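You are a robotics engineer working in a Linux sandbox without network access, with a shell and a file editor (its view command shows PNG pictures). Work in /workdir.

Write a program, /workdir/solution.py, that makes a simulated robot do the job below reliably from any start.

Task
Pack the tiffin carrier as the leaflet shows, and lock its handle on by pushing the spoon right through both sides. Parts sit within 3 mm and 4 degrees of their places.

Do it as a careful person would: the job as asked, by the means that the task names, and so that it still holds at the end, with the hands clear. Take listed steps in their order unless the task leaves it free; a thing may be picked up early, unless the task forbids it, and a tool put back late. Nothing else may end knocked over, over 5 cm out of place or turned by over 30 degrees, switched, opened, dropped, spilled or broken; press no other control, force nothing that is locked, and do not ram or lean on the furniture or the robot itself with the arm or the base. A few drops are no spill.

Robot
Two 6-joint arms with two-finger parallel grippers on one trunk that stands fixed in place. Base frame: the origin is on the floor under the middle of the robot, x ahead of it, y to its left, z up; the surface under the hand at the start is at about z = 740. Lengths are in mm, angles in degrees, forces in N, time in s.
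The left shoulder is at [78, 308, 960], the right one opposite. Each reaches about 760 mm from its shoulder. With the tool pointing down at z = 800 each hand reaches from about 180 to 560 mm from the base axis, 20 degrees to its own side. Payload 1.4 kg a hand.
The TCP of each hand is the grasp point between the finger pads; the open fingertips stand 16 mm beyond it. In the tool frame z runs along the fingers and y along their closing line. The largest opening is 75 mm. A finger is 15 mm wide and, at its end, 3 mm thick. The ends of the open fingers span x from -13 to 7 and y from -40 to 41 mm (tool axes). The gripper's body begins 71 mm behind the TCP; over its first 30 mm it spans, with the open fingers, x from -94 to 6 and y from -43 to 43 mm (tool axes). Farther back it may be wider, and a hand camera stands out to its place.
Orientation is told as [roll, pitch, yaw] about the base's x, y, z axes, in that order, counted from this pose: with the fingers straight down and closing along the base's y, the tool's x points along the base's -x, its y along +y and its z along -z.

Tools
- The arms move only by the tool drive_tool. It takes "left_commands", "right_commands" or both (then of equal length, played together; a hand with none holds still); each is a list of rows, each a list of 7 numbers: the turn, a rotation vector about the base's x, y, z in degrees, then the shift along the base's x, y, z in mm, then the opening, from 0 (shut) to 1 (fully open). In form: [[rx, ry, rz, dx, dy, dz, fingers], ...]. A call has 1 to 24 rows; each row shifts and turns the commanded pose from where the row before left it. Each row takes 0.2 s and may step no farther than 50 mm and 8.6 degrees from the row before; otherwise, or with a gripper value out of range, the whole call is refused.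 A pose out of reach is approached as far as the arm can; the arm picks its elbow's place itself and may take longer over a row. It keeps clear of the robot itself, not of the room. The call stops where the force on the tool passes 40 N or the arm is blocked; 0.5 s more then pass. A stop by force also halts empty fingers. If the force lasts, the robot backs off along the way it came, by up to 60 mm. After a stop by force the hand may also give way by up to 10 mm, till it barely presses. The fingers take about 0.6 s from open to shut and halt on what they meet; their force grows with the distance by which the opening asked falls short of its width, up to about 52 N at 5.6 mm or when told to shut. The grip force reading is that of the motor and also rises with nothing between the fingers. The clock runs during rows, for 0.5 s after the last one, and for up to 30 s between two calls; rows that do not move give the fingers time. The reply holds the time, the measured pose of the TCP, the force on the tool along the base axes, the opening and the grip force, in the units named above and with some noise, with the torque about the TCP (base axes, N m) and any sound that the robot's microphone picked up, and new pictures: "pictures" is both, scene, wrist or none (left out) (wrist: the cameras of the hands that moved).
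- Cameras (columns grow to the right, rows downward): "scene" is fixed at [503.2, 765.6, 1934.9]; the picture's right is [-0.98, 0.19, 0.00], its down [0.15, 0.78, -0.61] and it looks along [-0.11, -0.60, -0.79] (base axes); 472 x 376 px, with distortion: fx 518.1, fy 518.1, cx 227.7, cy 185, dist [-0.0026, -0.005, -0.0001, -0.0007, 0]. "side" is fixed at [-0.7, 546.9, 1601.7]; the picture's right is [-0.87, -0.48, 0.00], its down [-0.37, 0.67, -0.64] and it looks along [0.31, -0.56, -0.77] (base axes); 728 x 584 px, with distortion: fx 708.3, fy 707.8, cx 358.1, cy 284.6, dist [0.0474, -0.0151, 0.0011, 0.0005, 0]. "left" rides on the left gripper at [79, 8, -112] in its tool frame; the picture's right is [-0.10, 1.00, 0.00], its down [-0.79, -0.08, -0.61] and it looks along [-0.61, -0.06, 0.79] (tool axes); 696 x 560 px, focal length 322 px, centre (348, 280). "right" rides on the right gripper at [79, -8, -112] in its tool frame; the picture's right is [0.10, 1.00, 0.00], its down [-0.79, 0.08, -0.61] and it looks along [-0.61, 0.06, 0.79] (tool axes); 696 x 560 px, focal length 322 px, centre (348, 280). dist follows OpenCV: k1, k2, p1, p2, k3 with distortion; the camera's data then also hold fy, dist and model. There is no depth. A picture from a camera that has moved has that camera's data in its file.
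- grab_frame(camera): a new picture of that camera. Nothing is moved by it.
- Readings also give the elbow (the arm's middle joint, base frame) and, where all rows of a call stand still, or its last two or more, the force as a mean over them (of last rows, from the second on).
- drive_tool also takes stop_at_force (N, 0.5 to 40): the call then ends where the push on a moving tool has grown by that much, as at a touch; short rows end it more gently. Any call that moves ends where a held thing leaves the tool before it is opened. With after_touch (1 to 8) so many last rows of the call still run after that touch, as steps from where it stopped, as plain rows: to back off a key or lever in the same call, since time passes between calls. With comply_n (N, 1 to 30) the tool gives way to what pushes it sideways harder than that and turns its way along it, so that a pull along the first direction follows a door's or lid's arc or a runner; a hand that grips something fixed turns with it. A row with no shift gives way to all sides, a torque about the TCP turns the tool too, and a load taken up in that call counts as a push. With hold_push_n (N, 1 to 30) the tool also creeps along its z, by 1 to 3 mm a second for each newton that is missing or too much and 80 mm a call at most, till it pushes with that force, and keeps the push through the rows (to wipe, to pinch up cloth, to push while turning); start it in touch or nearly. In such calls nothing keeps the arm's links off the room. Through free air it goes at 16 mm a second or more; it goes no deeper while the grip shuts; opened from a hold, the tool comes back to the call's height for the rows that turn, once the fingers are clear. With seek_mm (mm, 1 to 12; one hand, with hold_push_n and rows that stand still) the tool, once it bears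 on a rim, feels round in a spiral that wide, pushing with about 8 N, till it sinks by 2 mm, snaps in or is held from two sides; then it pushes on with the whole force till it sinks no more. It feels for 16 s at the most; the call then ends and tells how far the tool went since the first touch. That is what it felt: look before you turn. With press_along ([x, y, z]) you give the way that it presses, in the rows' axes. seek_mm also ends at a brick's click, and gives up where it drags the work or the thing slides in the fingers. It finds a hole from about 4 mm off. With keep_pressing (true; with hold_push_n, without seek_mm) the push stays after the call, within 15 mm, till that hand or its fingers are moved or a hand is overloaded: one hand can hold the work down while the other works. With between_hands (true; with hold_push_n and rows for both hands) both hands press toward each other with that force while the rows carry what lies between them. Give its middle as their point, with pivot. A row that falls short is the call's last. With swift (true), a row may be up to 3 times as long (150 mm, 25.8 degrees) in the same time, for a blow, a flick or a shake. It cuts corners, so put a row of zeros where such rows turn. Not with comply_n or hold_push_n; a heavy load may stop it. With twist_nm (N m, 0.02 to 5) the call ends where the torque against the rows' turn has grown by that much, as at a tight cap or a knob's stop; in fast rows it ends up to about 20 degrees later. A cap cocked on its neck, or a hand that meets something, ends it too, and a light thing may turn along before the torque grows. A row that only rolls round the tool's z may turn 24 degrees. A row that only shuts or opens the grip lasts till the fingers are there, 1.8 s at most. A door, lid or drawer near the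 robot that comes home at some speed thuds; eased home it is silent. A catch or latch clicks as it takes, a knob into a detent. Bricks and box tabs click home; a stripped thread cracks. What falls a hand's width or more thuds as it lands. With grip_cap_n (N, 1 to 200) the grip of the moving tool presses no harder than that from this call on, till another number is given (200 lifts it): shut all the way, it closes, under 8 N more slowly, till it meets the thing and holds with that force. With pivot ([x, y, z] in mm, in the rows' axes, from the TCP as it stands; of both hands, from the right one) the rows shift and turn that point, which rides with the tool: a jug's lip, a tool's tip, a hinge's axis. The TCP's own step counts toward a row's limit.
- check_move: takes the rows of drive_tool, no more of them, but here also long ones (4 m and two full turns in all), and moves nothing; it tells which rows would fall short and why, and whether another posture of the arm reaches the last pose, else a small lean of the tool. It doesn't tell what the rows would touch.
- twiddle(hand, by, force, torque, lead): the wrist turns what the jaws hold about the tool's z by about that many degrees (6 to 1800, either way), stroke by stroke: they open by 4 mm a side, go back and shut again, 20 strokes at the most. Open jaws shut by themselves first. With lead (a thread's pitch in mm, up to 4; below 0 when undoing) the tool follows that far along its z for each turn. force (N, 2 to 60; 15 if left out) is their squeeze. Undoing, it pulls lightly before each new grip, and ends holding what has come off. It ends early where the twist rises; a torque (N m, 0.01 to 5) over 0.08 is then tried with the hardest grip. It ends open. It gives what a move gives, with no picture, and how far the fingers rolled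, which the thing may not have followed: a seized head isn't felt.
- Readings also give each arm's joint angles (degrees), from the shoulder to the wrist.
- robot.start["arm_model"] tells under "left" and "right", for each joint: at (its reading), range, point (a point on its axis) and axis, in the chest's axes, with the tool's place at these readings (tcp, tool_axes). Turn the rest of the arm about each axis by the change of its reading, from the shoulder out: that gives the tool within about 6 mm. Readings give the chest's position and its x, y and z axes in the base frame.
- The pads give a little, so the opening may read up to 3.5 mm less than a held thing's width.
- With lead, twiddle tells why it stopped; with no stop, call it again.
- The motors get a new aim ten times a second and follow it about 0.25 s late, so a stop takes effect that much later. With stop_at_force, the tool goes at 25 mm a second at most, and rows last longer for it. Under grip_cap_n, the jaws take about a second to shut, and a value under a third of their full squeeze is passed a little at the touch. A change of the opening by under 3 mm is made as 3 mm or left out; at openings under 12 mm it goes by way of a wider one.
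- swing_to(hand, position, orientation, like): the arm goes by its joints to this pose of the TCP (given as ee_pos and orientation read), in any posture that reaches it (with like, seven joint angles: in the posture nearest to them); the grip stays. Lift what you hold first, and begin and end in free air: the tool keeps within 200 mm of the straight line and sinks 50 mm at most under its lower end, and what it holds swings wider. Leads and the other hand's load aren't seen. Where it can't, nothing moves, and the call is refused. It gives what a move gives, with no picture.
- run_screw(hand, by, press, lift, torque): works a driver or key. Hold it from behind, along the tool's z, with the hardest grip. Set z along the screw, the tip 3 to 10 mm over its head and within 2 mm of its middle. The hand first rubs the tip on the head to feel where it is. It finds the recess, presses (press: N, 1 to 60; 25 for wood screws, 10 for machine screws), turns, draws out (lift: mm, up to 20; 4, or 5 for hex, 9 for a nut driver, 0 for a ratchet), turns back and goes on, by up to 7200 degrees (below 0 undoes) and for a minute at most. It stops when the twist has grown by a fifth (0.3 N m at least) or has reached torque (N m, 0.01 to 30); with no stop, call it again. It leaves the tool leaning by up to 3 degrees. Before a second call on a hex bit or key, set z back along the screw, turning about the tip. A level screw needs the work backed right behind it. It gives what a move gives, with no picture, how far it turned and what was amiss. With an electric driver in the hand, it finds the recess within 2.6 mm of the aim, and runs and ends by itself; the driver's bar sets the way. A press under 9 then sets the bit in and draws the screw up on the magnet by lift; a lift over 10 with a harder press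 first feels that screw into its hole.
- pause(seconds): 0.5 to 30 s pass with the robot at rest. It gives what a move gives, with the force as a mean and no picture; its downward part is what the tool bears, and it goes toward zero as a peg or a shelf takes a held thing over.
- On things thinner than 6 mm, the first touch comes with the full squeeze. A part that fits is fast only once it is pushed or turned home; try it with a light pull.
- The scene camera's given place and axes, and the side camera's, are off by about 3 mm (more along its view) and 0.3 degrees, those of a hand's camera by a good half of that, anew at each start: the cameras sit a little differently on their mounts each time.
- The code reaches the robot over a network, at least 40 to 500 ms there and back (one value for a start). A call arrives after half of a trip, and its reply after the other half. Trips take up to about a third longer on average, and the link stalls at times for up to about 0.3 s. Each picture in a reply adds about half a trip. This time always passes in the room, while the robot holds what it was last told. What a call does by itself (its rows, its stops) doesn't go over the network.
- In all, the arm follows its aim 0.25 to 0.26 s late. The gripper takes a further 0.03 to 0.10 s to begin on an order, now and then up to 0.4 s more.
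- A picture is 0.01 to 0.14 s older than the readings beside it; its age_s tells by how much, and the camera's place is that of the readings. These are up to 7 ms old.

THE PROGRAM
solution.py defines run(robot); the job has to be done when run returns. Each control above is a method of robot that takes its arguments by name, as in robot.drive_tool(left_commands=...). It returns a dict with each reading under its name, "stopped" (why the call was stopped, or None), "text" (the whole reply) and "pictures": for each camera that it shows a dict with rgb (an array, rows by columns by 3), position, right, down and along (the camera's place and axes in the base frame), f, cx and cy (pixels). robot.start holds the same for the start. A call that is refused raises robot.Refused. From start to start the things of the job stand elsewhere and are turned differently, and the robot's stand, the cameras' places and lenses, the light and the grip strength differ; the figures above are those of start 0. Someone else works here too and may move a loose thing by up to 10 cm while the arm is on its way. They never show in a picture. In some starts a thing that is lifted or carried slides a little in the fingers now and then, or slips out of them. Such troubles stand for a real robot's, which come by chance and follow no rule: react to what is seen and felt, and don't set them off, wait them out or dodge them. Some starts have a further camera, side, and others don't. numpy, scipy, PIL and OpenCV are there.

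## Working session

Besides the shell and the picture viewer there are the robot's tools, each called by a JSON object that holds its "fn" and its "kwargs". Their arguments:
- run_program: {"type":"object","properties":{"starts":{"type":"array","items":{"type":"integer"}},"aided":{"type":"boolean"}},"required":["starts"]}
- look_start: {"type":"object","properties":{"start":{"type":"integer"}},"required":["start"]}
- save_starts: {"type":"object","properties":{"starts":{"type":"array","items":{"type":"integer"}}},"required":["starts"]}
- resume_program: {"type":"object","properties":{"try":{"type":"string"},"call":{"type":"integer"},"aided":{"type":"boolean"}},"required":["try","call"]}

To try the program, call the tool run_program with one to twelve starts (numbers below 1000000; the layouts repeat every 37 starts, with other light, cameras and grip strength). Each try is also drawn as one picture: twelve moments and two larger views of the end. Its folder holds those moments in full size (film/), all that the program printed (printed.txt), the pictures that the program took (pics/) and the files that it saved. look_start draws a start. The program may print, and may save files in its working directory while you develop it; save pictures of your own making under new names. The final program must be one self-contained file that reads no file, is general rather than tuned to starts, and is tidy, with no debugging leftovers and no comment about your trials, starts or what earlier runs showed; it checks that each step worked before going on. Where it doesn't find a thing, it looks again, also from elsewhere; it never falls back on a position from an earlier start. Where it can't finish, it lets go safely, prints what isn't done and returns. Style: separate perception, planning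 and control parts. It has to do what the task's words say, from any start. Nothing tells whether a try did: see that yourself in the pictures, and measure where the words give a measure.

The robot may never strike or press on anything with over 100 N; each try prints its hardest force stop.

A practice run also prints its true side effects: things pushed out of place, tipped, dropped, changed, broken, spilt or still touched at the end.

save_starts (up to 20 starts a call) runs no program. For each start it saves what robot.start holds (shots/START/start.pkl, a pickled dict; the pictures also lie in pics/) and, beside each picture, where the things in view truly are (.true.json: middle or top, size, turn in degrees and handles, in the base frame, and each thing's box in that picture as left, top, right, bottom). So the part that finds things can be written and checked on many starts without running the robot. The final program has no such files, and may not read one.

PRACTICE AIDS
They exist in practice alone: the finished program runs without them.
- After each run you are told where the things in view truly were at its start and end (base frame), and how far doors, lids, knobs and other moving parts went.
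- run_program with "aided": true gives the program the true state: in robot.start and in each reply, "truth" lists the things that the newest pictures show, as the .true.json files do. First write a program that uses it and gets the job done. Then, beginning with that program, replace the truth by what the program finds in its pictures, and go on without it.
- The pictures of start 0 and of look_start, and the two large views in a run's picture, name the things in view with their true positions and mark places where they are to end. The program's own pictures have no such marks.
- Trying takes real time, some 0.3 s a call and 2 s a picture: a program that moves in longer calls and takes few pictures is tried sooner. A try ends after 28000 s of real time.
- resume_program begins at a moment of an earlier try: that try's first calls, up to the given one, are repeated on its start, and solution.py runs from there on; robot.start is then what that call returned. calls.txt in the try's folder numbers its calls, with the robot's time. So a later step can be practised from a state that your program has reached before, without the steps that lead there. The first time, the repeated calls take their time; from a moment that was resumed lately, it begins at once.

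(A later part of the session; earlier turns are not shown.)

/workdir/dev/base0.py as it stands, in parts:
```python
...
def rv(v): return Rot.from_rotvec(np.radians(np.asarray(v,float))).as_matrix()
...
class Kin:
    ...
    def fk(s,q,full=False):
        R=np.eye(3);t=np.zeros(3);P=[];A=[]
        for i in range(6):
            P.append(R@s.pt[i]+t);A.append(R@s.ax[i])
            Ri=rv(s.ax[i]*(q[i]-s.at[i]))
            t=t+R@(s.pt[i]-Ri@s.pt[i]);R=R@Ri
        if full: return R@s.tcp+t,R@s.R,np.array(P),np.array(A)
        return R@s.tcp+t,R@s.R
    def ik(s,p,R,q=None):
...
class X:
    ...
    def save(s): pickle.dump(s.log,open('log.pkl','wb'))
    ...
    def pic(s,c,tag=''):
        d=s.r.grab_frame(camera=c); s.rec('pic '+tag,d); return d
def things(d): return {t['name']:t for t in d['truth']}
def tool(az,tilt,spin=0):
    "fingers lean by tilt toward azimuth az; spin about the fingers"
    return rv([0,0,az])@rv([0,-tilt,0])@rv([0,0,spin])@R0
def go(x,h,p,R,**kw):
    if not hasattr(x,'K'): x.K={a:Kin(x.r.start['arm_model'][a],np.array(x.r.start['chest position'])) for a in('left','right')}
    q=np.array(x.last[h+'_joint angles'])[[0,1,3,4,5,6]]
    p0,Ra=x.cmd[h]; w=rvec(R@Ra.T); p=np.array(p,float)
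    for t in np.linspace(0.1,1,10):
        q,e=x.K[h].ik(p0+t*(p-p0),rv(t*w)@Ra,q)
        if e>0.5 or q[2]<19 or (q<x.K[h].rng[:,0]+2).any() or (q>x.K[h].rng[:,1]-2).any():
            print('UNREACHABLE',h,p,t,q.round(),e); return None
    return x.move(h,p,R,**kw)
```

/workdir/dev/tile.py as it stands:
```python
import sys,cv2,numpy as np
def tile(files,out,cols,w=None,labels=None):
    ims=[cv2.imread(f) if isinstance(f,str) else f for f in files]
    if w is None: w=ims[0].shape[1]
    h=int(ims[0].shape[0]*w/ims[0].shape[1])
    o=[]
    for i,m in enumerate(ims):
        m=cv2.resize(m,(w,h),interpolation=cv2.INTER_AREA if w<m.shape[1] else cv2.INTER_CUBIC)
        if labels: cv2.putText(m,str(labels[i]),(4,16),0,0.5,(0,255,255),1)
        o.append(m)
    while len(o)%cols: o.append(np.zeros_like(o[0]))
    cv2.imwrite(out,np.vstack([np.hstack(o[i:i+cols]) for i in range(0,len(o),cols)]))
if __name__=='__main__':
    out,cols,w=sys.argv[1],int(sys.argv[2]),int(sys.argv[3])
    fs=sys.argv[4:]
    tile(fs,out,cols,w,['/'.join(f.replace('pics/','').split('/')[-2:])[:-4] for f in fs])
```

```bash
cd /workdir; ls runs/005_start4/pics/*.png | xargs -n1 basename | tr '\n' ' '; cat > dev/show.py <<'E'
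import sys,cv2,glob,numpy as np
sys.path.insert(0,'/workdir/dev')
from tile import tile
# show.py run cols w n1 n2 ... (wrist pics are rotated upright, gripper body cropped)
run=glob.glob(f'/workdir/runs/{int(sys.argv[1]):03d}_*')[0]
cols,w=int(sys.argv[2]),int(sys.argv[3])
ims=[];lab=[]
for n in sys.argv[4:]:
    for f in sorted(glob.glob(f'{run}/pics/{int(n):03d}_*.png')):
        m=cv2.imread(f)
        if 'left' in f or 'right' in f: m=np.ascontiguousarray(m[:420][::-1,::-1])
        ims.append(m);lab.append(f.split('/')[-1][:-4])
tile(ims,'/workdir/v/a.png',cols,w,lab)
E
python3 dev/show.py 5 4 480 $(seq 1 50)
```

```text
000_left.png 000_right.png 000_scene.png 000_side.png 002_left.png 004_left.png 007_left.png 009_left.png 012_left.png 014_left.png 017_left.png 019_left.png 022_left.png 024_left.png 028_left.png 030_left.png 034_right.png 036_right.png 039_right.png 041_right.png 044_right.png 046_right.png 049_right.png 051_right.png 055_right.png 057_right.png 
```

View /workdir/v/a.png

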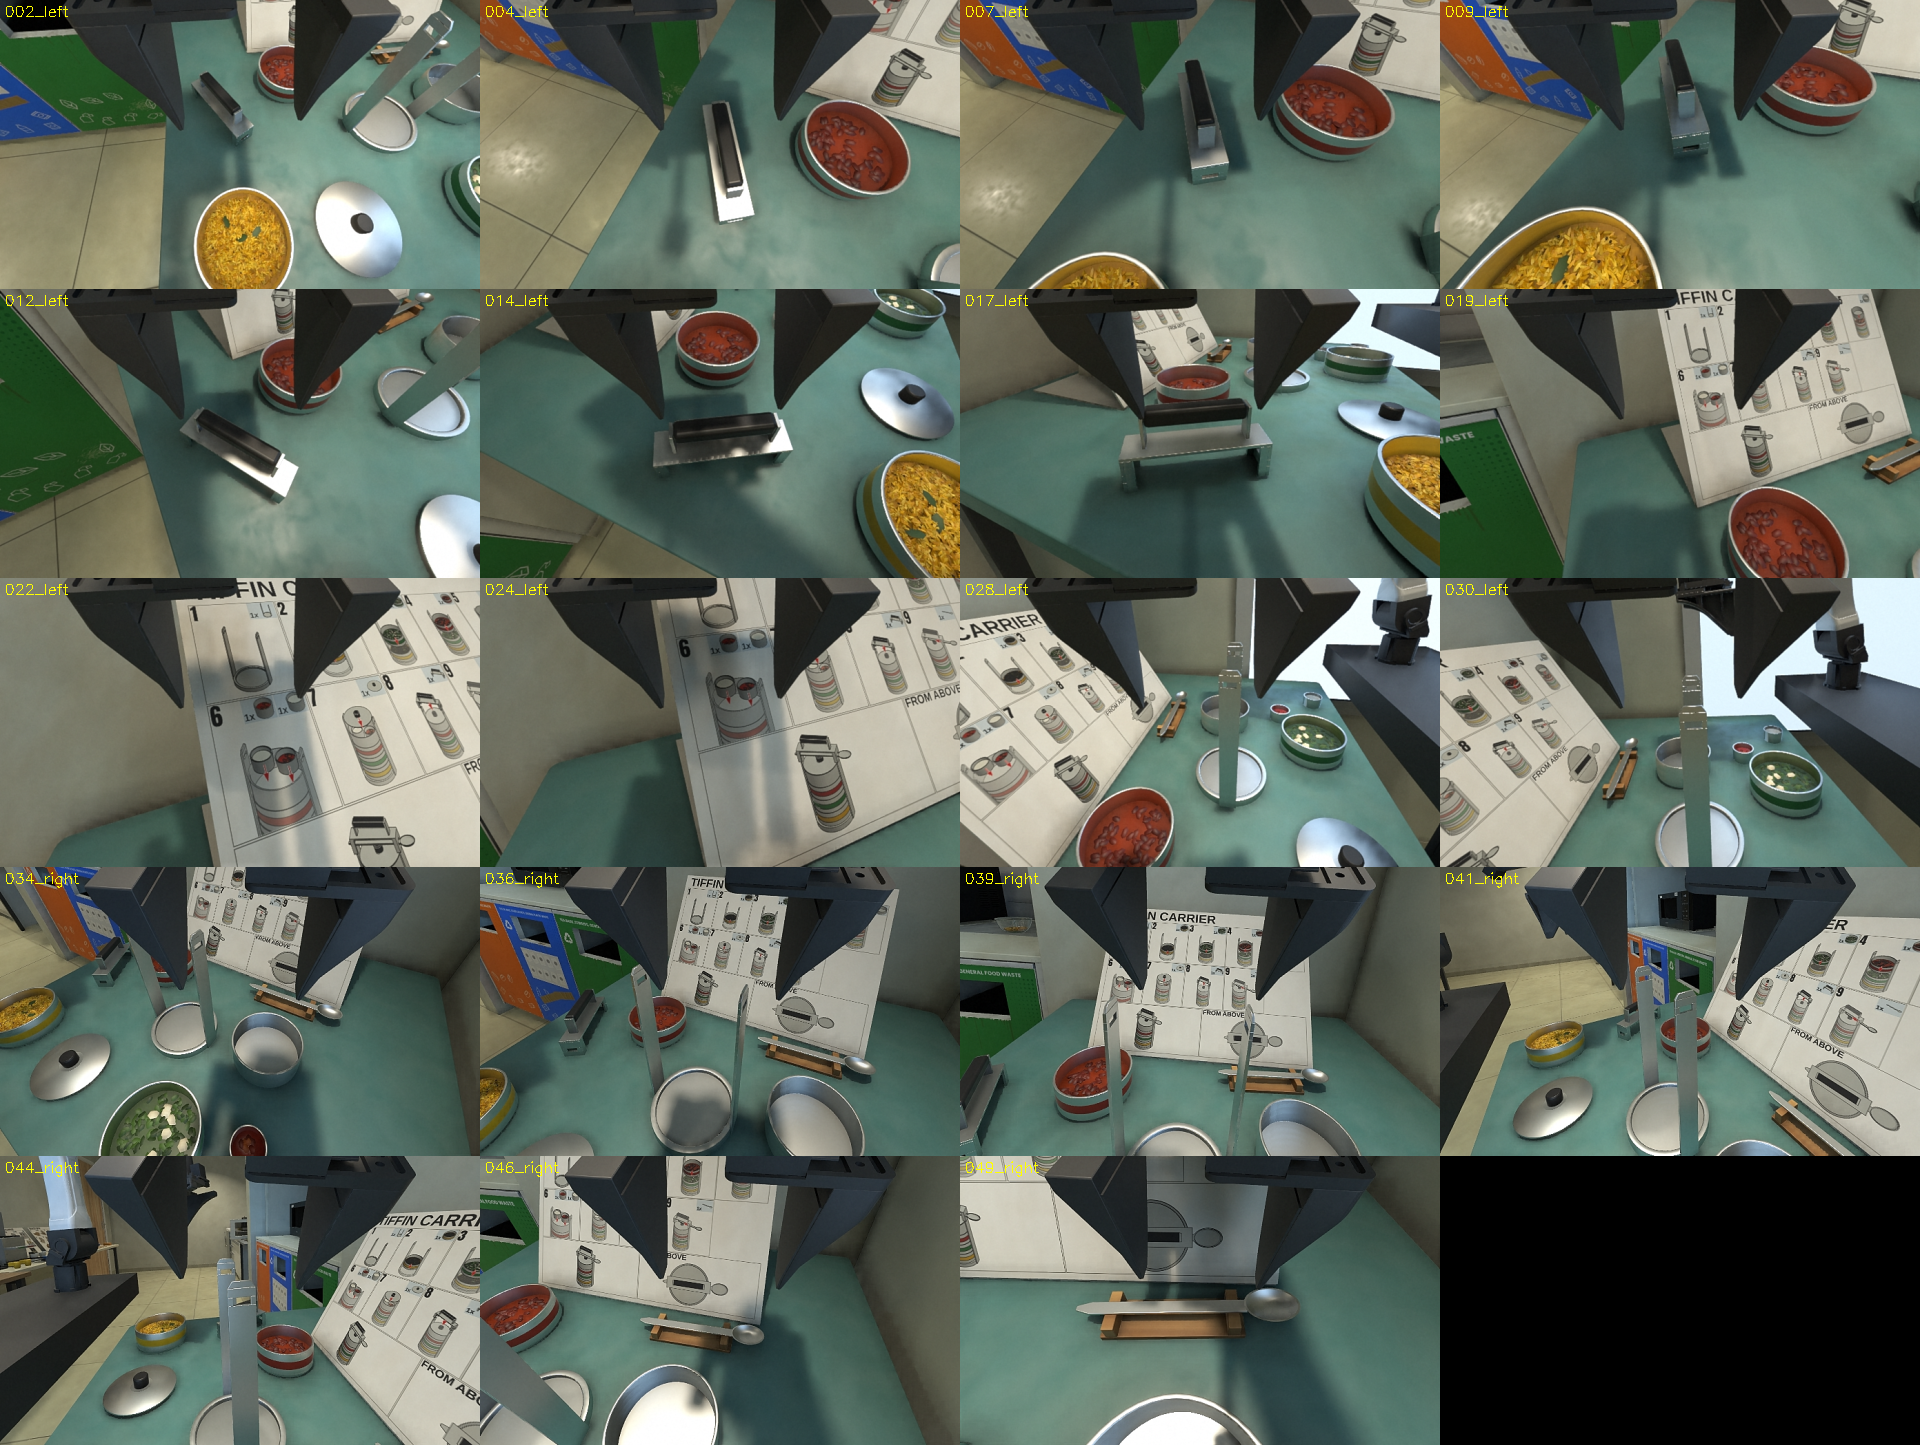

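```bash
cd /workdir; cat > dev/crop.py <<'E'
import sys,cv2,glob,numpy as np
sys.path.insert(0,'/workdir/dev')
from tile import tile
# crop.py run cols w  n,cx,cy,half ...   (cx,cy in the upright picture of 696x420)
run=glob.glob(f'/workdir/runs/{int(sys.argv[1]):03d}_*')[0]
cols,w=int(sys.argv[2]),int(sys.argv[3])
ims=[];lab=[]
for a in sys.argv[4:]:
    n,cx,cy,hf=map(int,a.split(','))
    f=sorted(glob.glob(f'{run}/pics/{n:03d}_*.png'))[0]
    m=cv2.imread(f)
    if 'left' in f or 'right' in f: m=np.ascontiguousarray(m[:420][::-1,::-1])
    m=cv2.getRectSubPix(m,(2*hf,2*hf),(cx-.5,cy-.5))
    lo,hi=np.percentile(m,[0.2,99.5]); m=(np.clip((m-lo)/(hi-lo),0,1)**0.8*255).astype(np.uint8)
    ims.append(m);lab.append(a)
tile(ims,'/workdir/v/a.png',cols,w,lab)
E
python3 dev/crop.py 5 3 600 22,400,270,110 24,490,295,85 17,340,225,125 9,355,195,45 7,360,230,45 14,420,215,50 44,340,190,55 30,368,190,55 57,420,260,150
```

```text
(no output)
```

View /workdir/v/a.png

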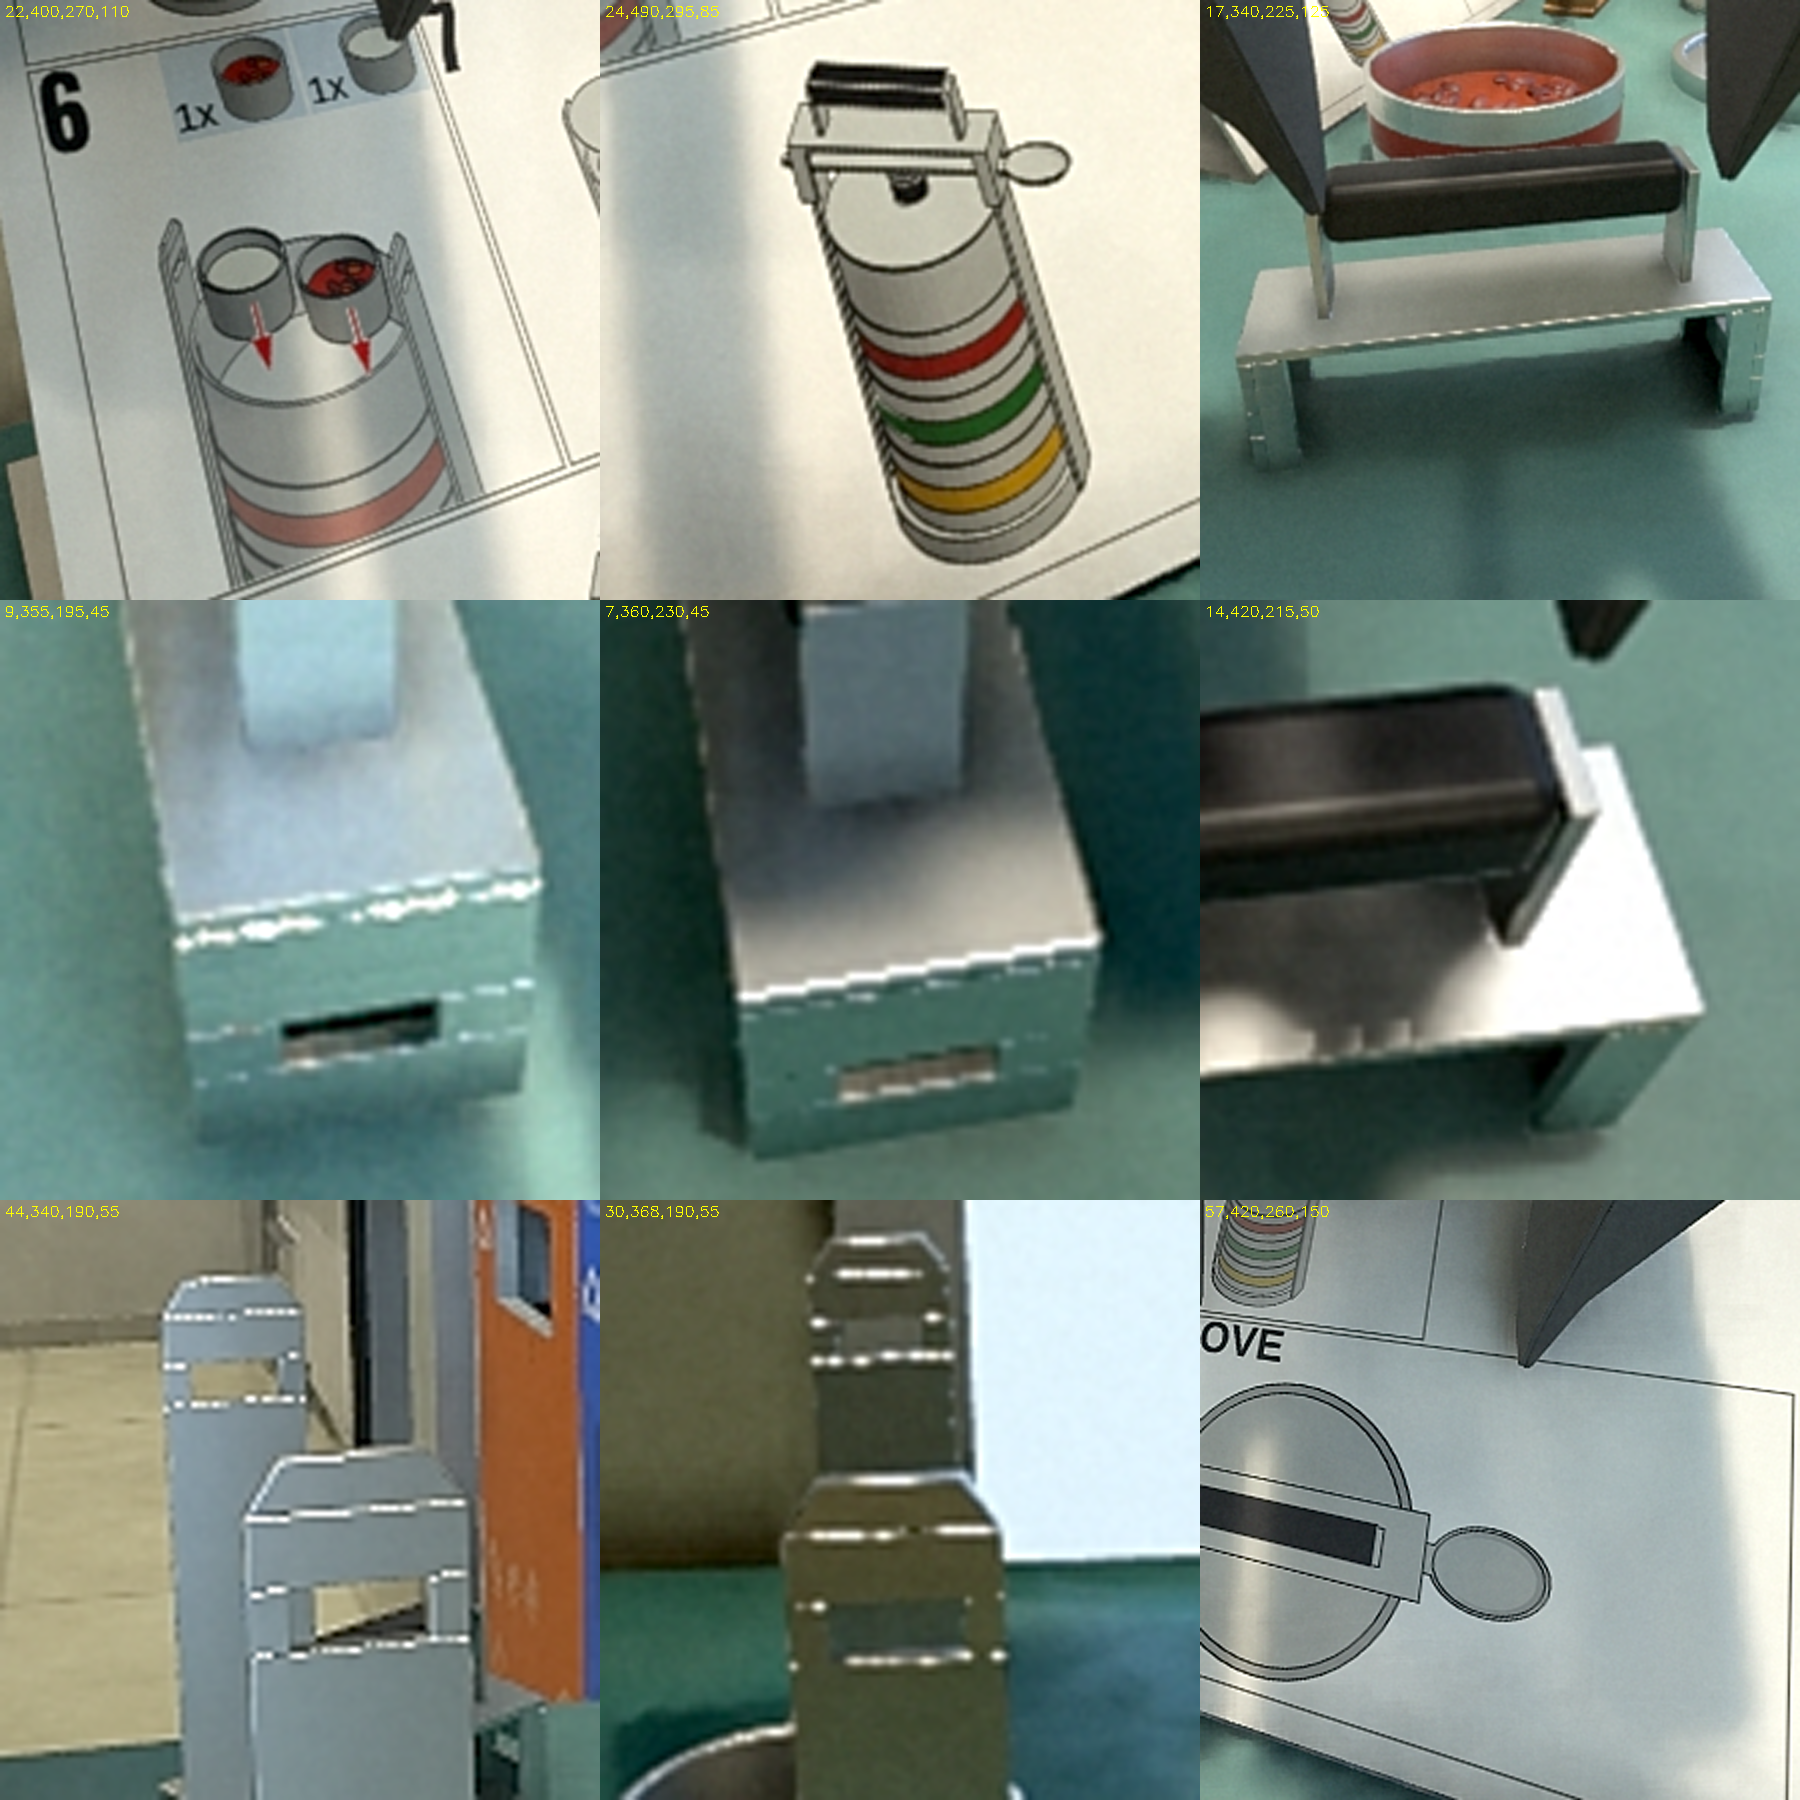

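```bash
cd /workdir; python3 dev/crop.py 5 3 560 7,540,160,100 14,620,165,75 36,305,355,70 46,265,350,85 34,355,390,35 30,465,240,40 28,395,290,60 51,390,220,70 51,130,215,90
cat > dev/t.py <<'E'
import sys; sys.path.insert(0,'dev')
from base0 import *
np.set_printoptions(precision=2,suppress=True,linewidth=200,sign=' ',floatmode='fixed')
L=pickle.load(open('runs/005_start4/log.pkl','rb'))
d=L[0][2]
K={h:Kin(d['arm_model'][h],np.array(d['chest position'])) for h in('left','right')}
for h in K:
  qp=K[h].at
  for t,c,d in L:
    if not t.startswith('move'): continue
    q=np.array(d[h+'_joint angles'])[[0,1,3,4,5,6]]
    if abs(q-qp).max()<0.5: continue
    qc,_=K[h].ik(*c[h],q)
    p,R,P,A=K[h].fk(q,True)
    J=np.vstack([np.cross(A,p-P).T/1000,A.T])
    tau=J.T@np.r_[d[h+'_contact_force'],d[h+'_torque']]
    print(h[0],(p-d[h+'_ee_pos']).round(1),(q-qp).round().astype(int),qc-q,tau)
    qp=q
E
python3 dev/t.py
```

```text
l [ 0.20  0.20  0.20] [-31  -5  13  -7   1 -31] [ 0.07  0.29 -0.29  0.00  0.10 -0.22] [-0.09 -0.14 -0.37 -0.19  0.01  0.05]
l [ 0.10  0.20 -0.40] [ -7  24 -18  -6   0  22] [ 0.03  0.70 -0.43 -0.26 -0.00  0.63] [ 0.31  0.33  0.85  0.67 -0.08 -0.08]
l [ 0.40 -0.20 -0.10] [  7 -11  24 -20   6   7] [ 0.36 -0.59  0.26 -0.20  0.70  0.74] [ 0.05 -0.19 -1.11 -0.83 -0.06  0.06]
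l [ 0.80  0.50  0.40] [ 4 -4 10 -9  4  4] [ 0.74 -0.68  0.57 -0.86  0.79  0.95] [-0.09 -0.14 -0.97 -0.70  0.02  0.01]
l [ 0.80  0.20  0.70] [ -6  16 -38  30 -10 -55] [-0.08  0.92 -0.59  0.67 -0.41 -0.37] [ 0.22  0.16  1.04  0.93 -0.07  0.12]
l [ 0.00 -0.10 -0.00] [  3   1   5  -5   0 -36] [ 0.28  0.29  1.06 -1.04 -0.30 -0.51] [-0.14 -0.54 -0.39  0.00  0.16  0.01]
l [ 0.50 -0.30  0.50] [-15 -16  31 -29 -26 -12] [-0.20 -1.18  0.93 -0.84 -0.47 -0.02] [-0.02 -0.33 -1.37 -0.89  0.01 -0.09]
l [ 0.50  0.40  0.50] [ 14   4 -31  11  26  60] [ 0.30  1.04 -1.09  0.97  0.46  0.47] [ 0.15  0.92  1.79  1.19 -0.03 -0.03]
l [ 0.20 -0.10 -0.10] [  5  24 -28 -11   4   3] [ 0.27  1.31 -1.10  0.11  0.39  0.31] [-0.03  1.18  2.02  1.58  0.00 -0.08]
l [ 0.10  0.10 -0.50] [ 0  3  0  6  0  1] [ 0.36  1.55 -1.30  0.69 -0.01  0.49] [-0.30  0.88  1.78  1.49  0.11 -0.09]
l [ 0.30  0.10 -0.10] [ -5 -25  22   9  -3  -3] [-0.20 -0.78  0.34  0.66 -0.55 -0.42] [ 0.00 -0.94 -1.77 -1.27 -0.00  0.08]
l [-0.10 -0.00 -0.40] [  9 -15  15  10 -23 -46] [ 0.03 -0.90  0.47  0.68 -0.58 -0.55] [-0.23 -0.29 -1.20 -0.94  0.06 -0.13]
l [ 0.50 -0.20  0.20] [  3   0   2  -8 -10  -3] [ 0.21  0.63  0.27 -0.26 -0.43 -0.64] [-0.21 -0.19 -0.25 -0.07  0.07  0.02]
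l [ 0.30 -0.10 -0.20] [-12 -16  10  22  30  39] [-0.78 -0.71  0.18  0.53  0.15 -0.16] [ 0.14  0.32  0.56  0.07 -0.09 -0.05]
r [ 0.50  0.00 -0.20] [ 12 -11  15 -23   0 -16] [ 0.30 -0.82  0.80 -0.72 -0.53 -0.44] [ 0.07 -0.24 -1.11 -0.81  0.00  0.02]
r [ 0.10  0.10 -0.30] [16  9 -9 -8 11 22] [ 0.21  0.99 -1.21 -0.20  0.67  0.58] [-0.05  0.36  1.12  0.85 -0.01 -0.10]
r [ 0.50 -0.10  0.20] [ 8  5 -4 -2 19 24] [ 0.21  0.66 -0.42 -0.38  0.61  0.19] [-0.15  0.49  0.98  0.64 -0.02 -0.12]
r [ 0.10  0.10  0.00] [-28 -16  19  -8 -52 -73] [-0.37 -0.05 -0.44  0.75 -0.48 -0.61] [ 0.25  0.34  1.17  0.77 -0.04  0.10]
r [ 0.10  0.00 -0.10] [ -4  12  -8   4 -15 -23] [-0.26  0.55 -0.66  0.78 -0.49 -0.45] [ 0.73  0.62  1.60  1.00 -0.14  0.20]
r [ 0.40  0.00 -0.60] [ -6  15 -18   7  38  54] [-0.31  0.84 -1.10  1.06  0.67  0.21] [-0.58  0.73  1.74  1.22  0.24 -0.09]
r [ 0.20  0.20 -0.30] [  3  38 -35   8   2  13] [ 0.22  0.81 -1.12  0.71  0.92  0.40] [-0.46  1.49  2.39  1.99  0.16 -0.15]
r [-0.10  0.70 -0.00] [ -1  -4  16 -15   1  -1] [-0.48 -1.44  1.89 -1.39  0.59 -0.30] [ 0.73 -1.39 -2.26 -1.63 -0.27  0.14]
r [ 0.20 -0.40  0.00] [  2 -20  13  -8   0  -7] [ 0.14 -1.27  1.55 -1.47 -0.13 -0.50] [-0.04 -0.30 -0.99 -0.79 -0.00  0.02]
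r [ 0.20  0.10 -0.20] [  1  14 -25  -6  -4  -7] [ 0.18  0.89 -0.21 -0.13 -0.89 -0.50] [-0.21  0.13  0.21  0.18  0.11  0.01]
r [-0.10  0.50 -0.00] [ -1  -4  21 -11   1   2] [-0.30 -0.90  1.42 -0.82  0.40  0.43] [ 0.26 -0.04 -0.59 -0.50 -0.11 -0.04]
```

View /workdir/v/a.png

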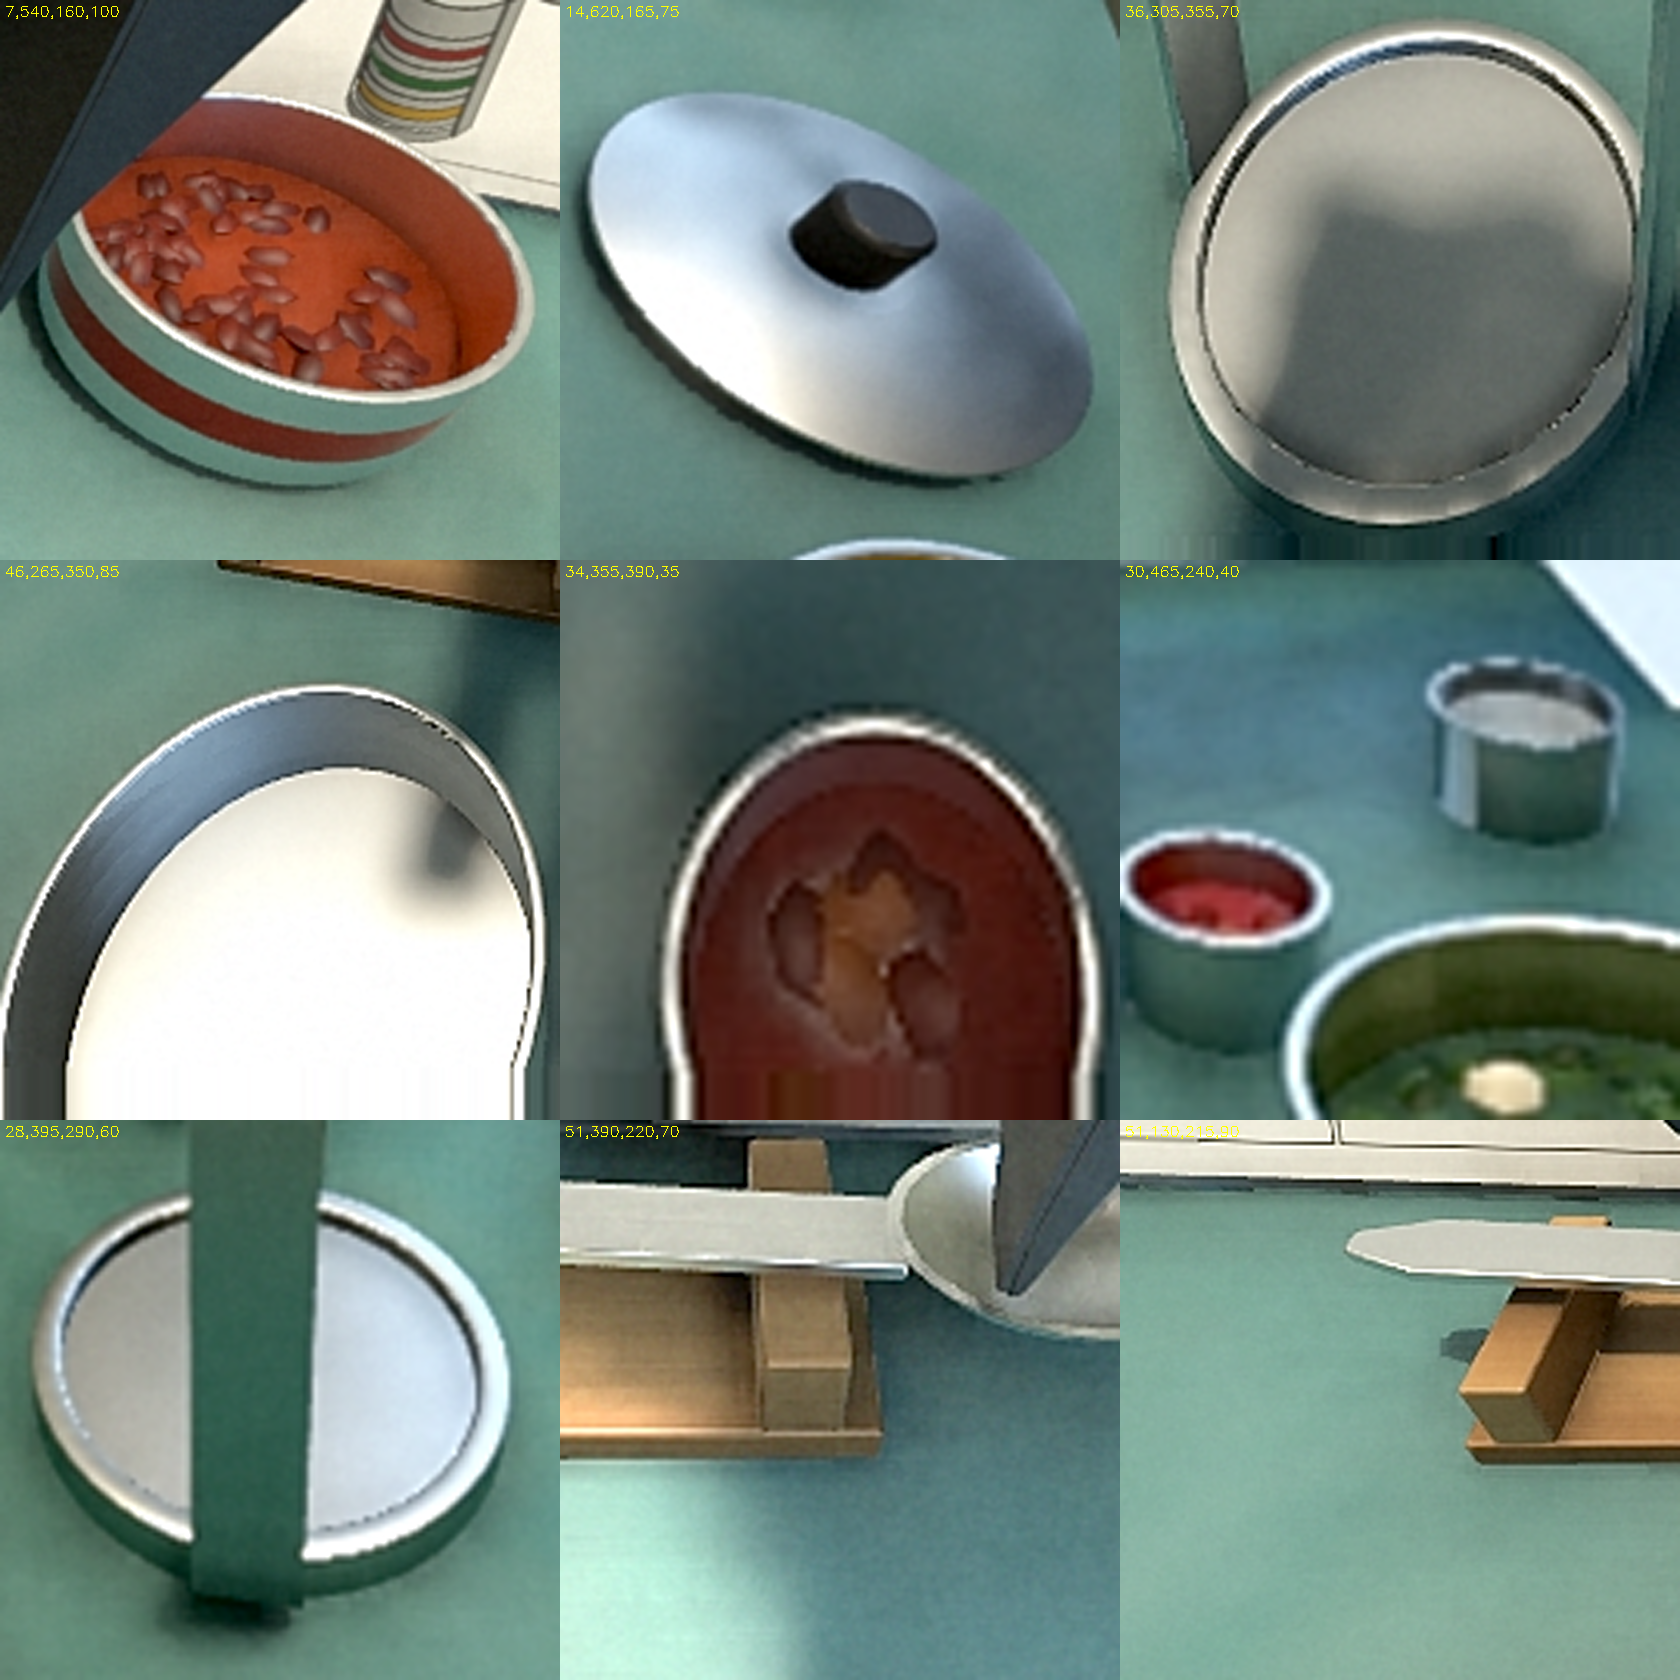

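```bash
cd /workdir; cat dev/base0.py > solution.py; cat >> solution.py <<'E'
def run(robot):
    x=X(robot); T=things(robot.start)
    rng=np.random.default_rng(1)
    fx,fy,_=T['tiffin frame']['centre']
    def v(h,p,R,pic=True):
        if go(x,h,p,R,hold=1):
            if pic: x.pic(h)
            return True
    try:
        v('left',[280,380,1000],tool(0,10))
        for h,sg in(('right',-1),('left',1)):
            n=0
            for k in range(300):
                p=np.array([rng.uniform(260,460),fy+sg*rng.uniform(0,190),rng.uniform(1000,1030)])
                az=-sg*rng.uniform(-15,90); R=tool(az,rng.uniform(-5,35))
                R=rv(np.cross([0,0,-1],(p-[60,300*sg,0])*[1,1,0])/400*rng.uniform(0,25))@R
                if (p+R@[79,0,-112])[2]<1010: continue
                if h=='right' and (p+R@[79,0,-112])[1]<fy-290: continue
                if v(h,p,R):
                    n+=1
                    if n%4==0:
                        # same pose from two sides in joint space
                        q=np.array(x.last[h+'_joint angles'])[[0,1,3,4,5,6]]
                        for s in (1,-1):
                            if v(h,*x.K[h].fk(q+s*np.array([3,-3,3,-3,3,3])),False): v(h,p,R)
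                if n>=16: break
            v(h,[260,fy+sg*250,1000],tool(0,10))
    finally: x.save()
E
sed -i "s/print('UNREACHABLE',h,p,t,q.round(),e); //" solution.py
```

```text
(no output)
```

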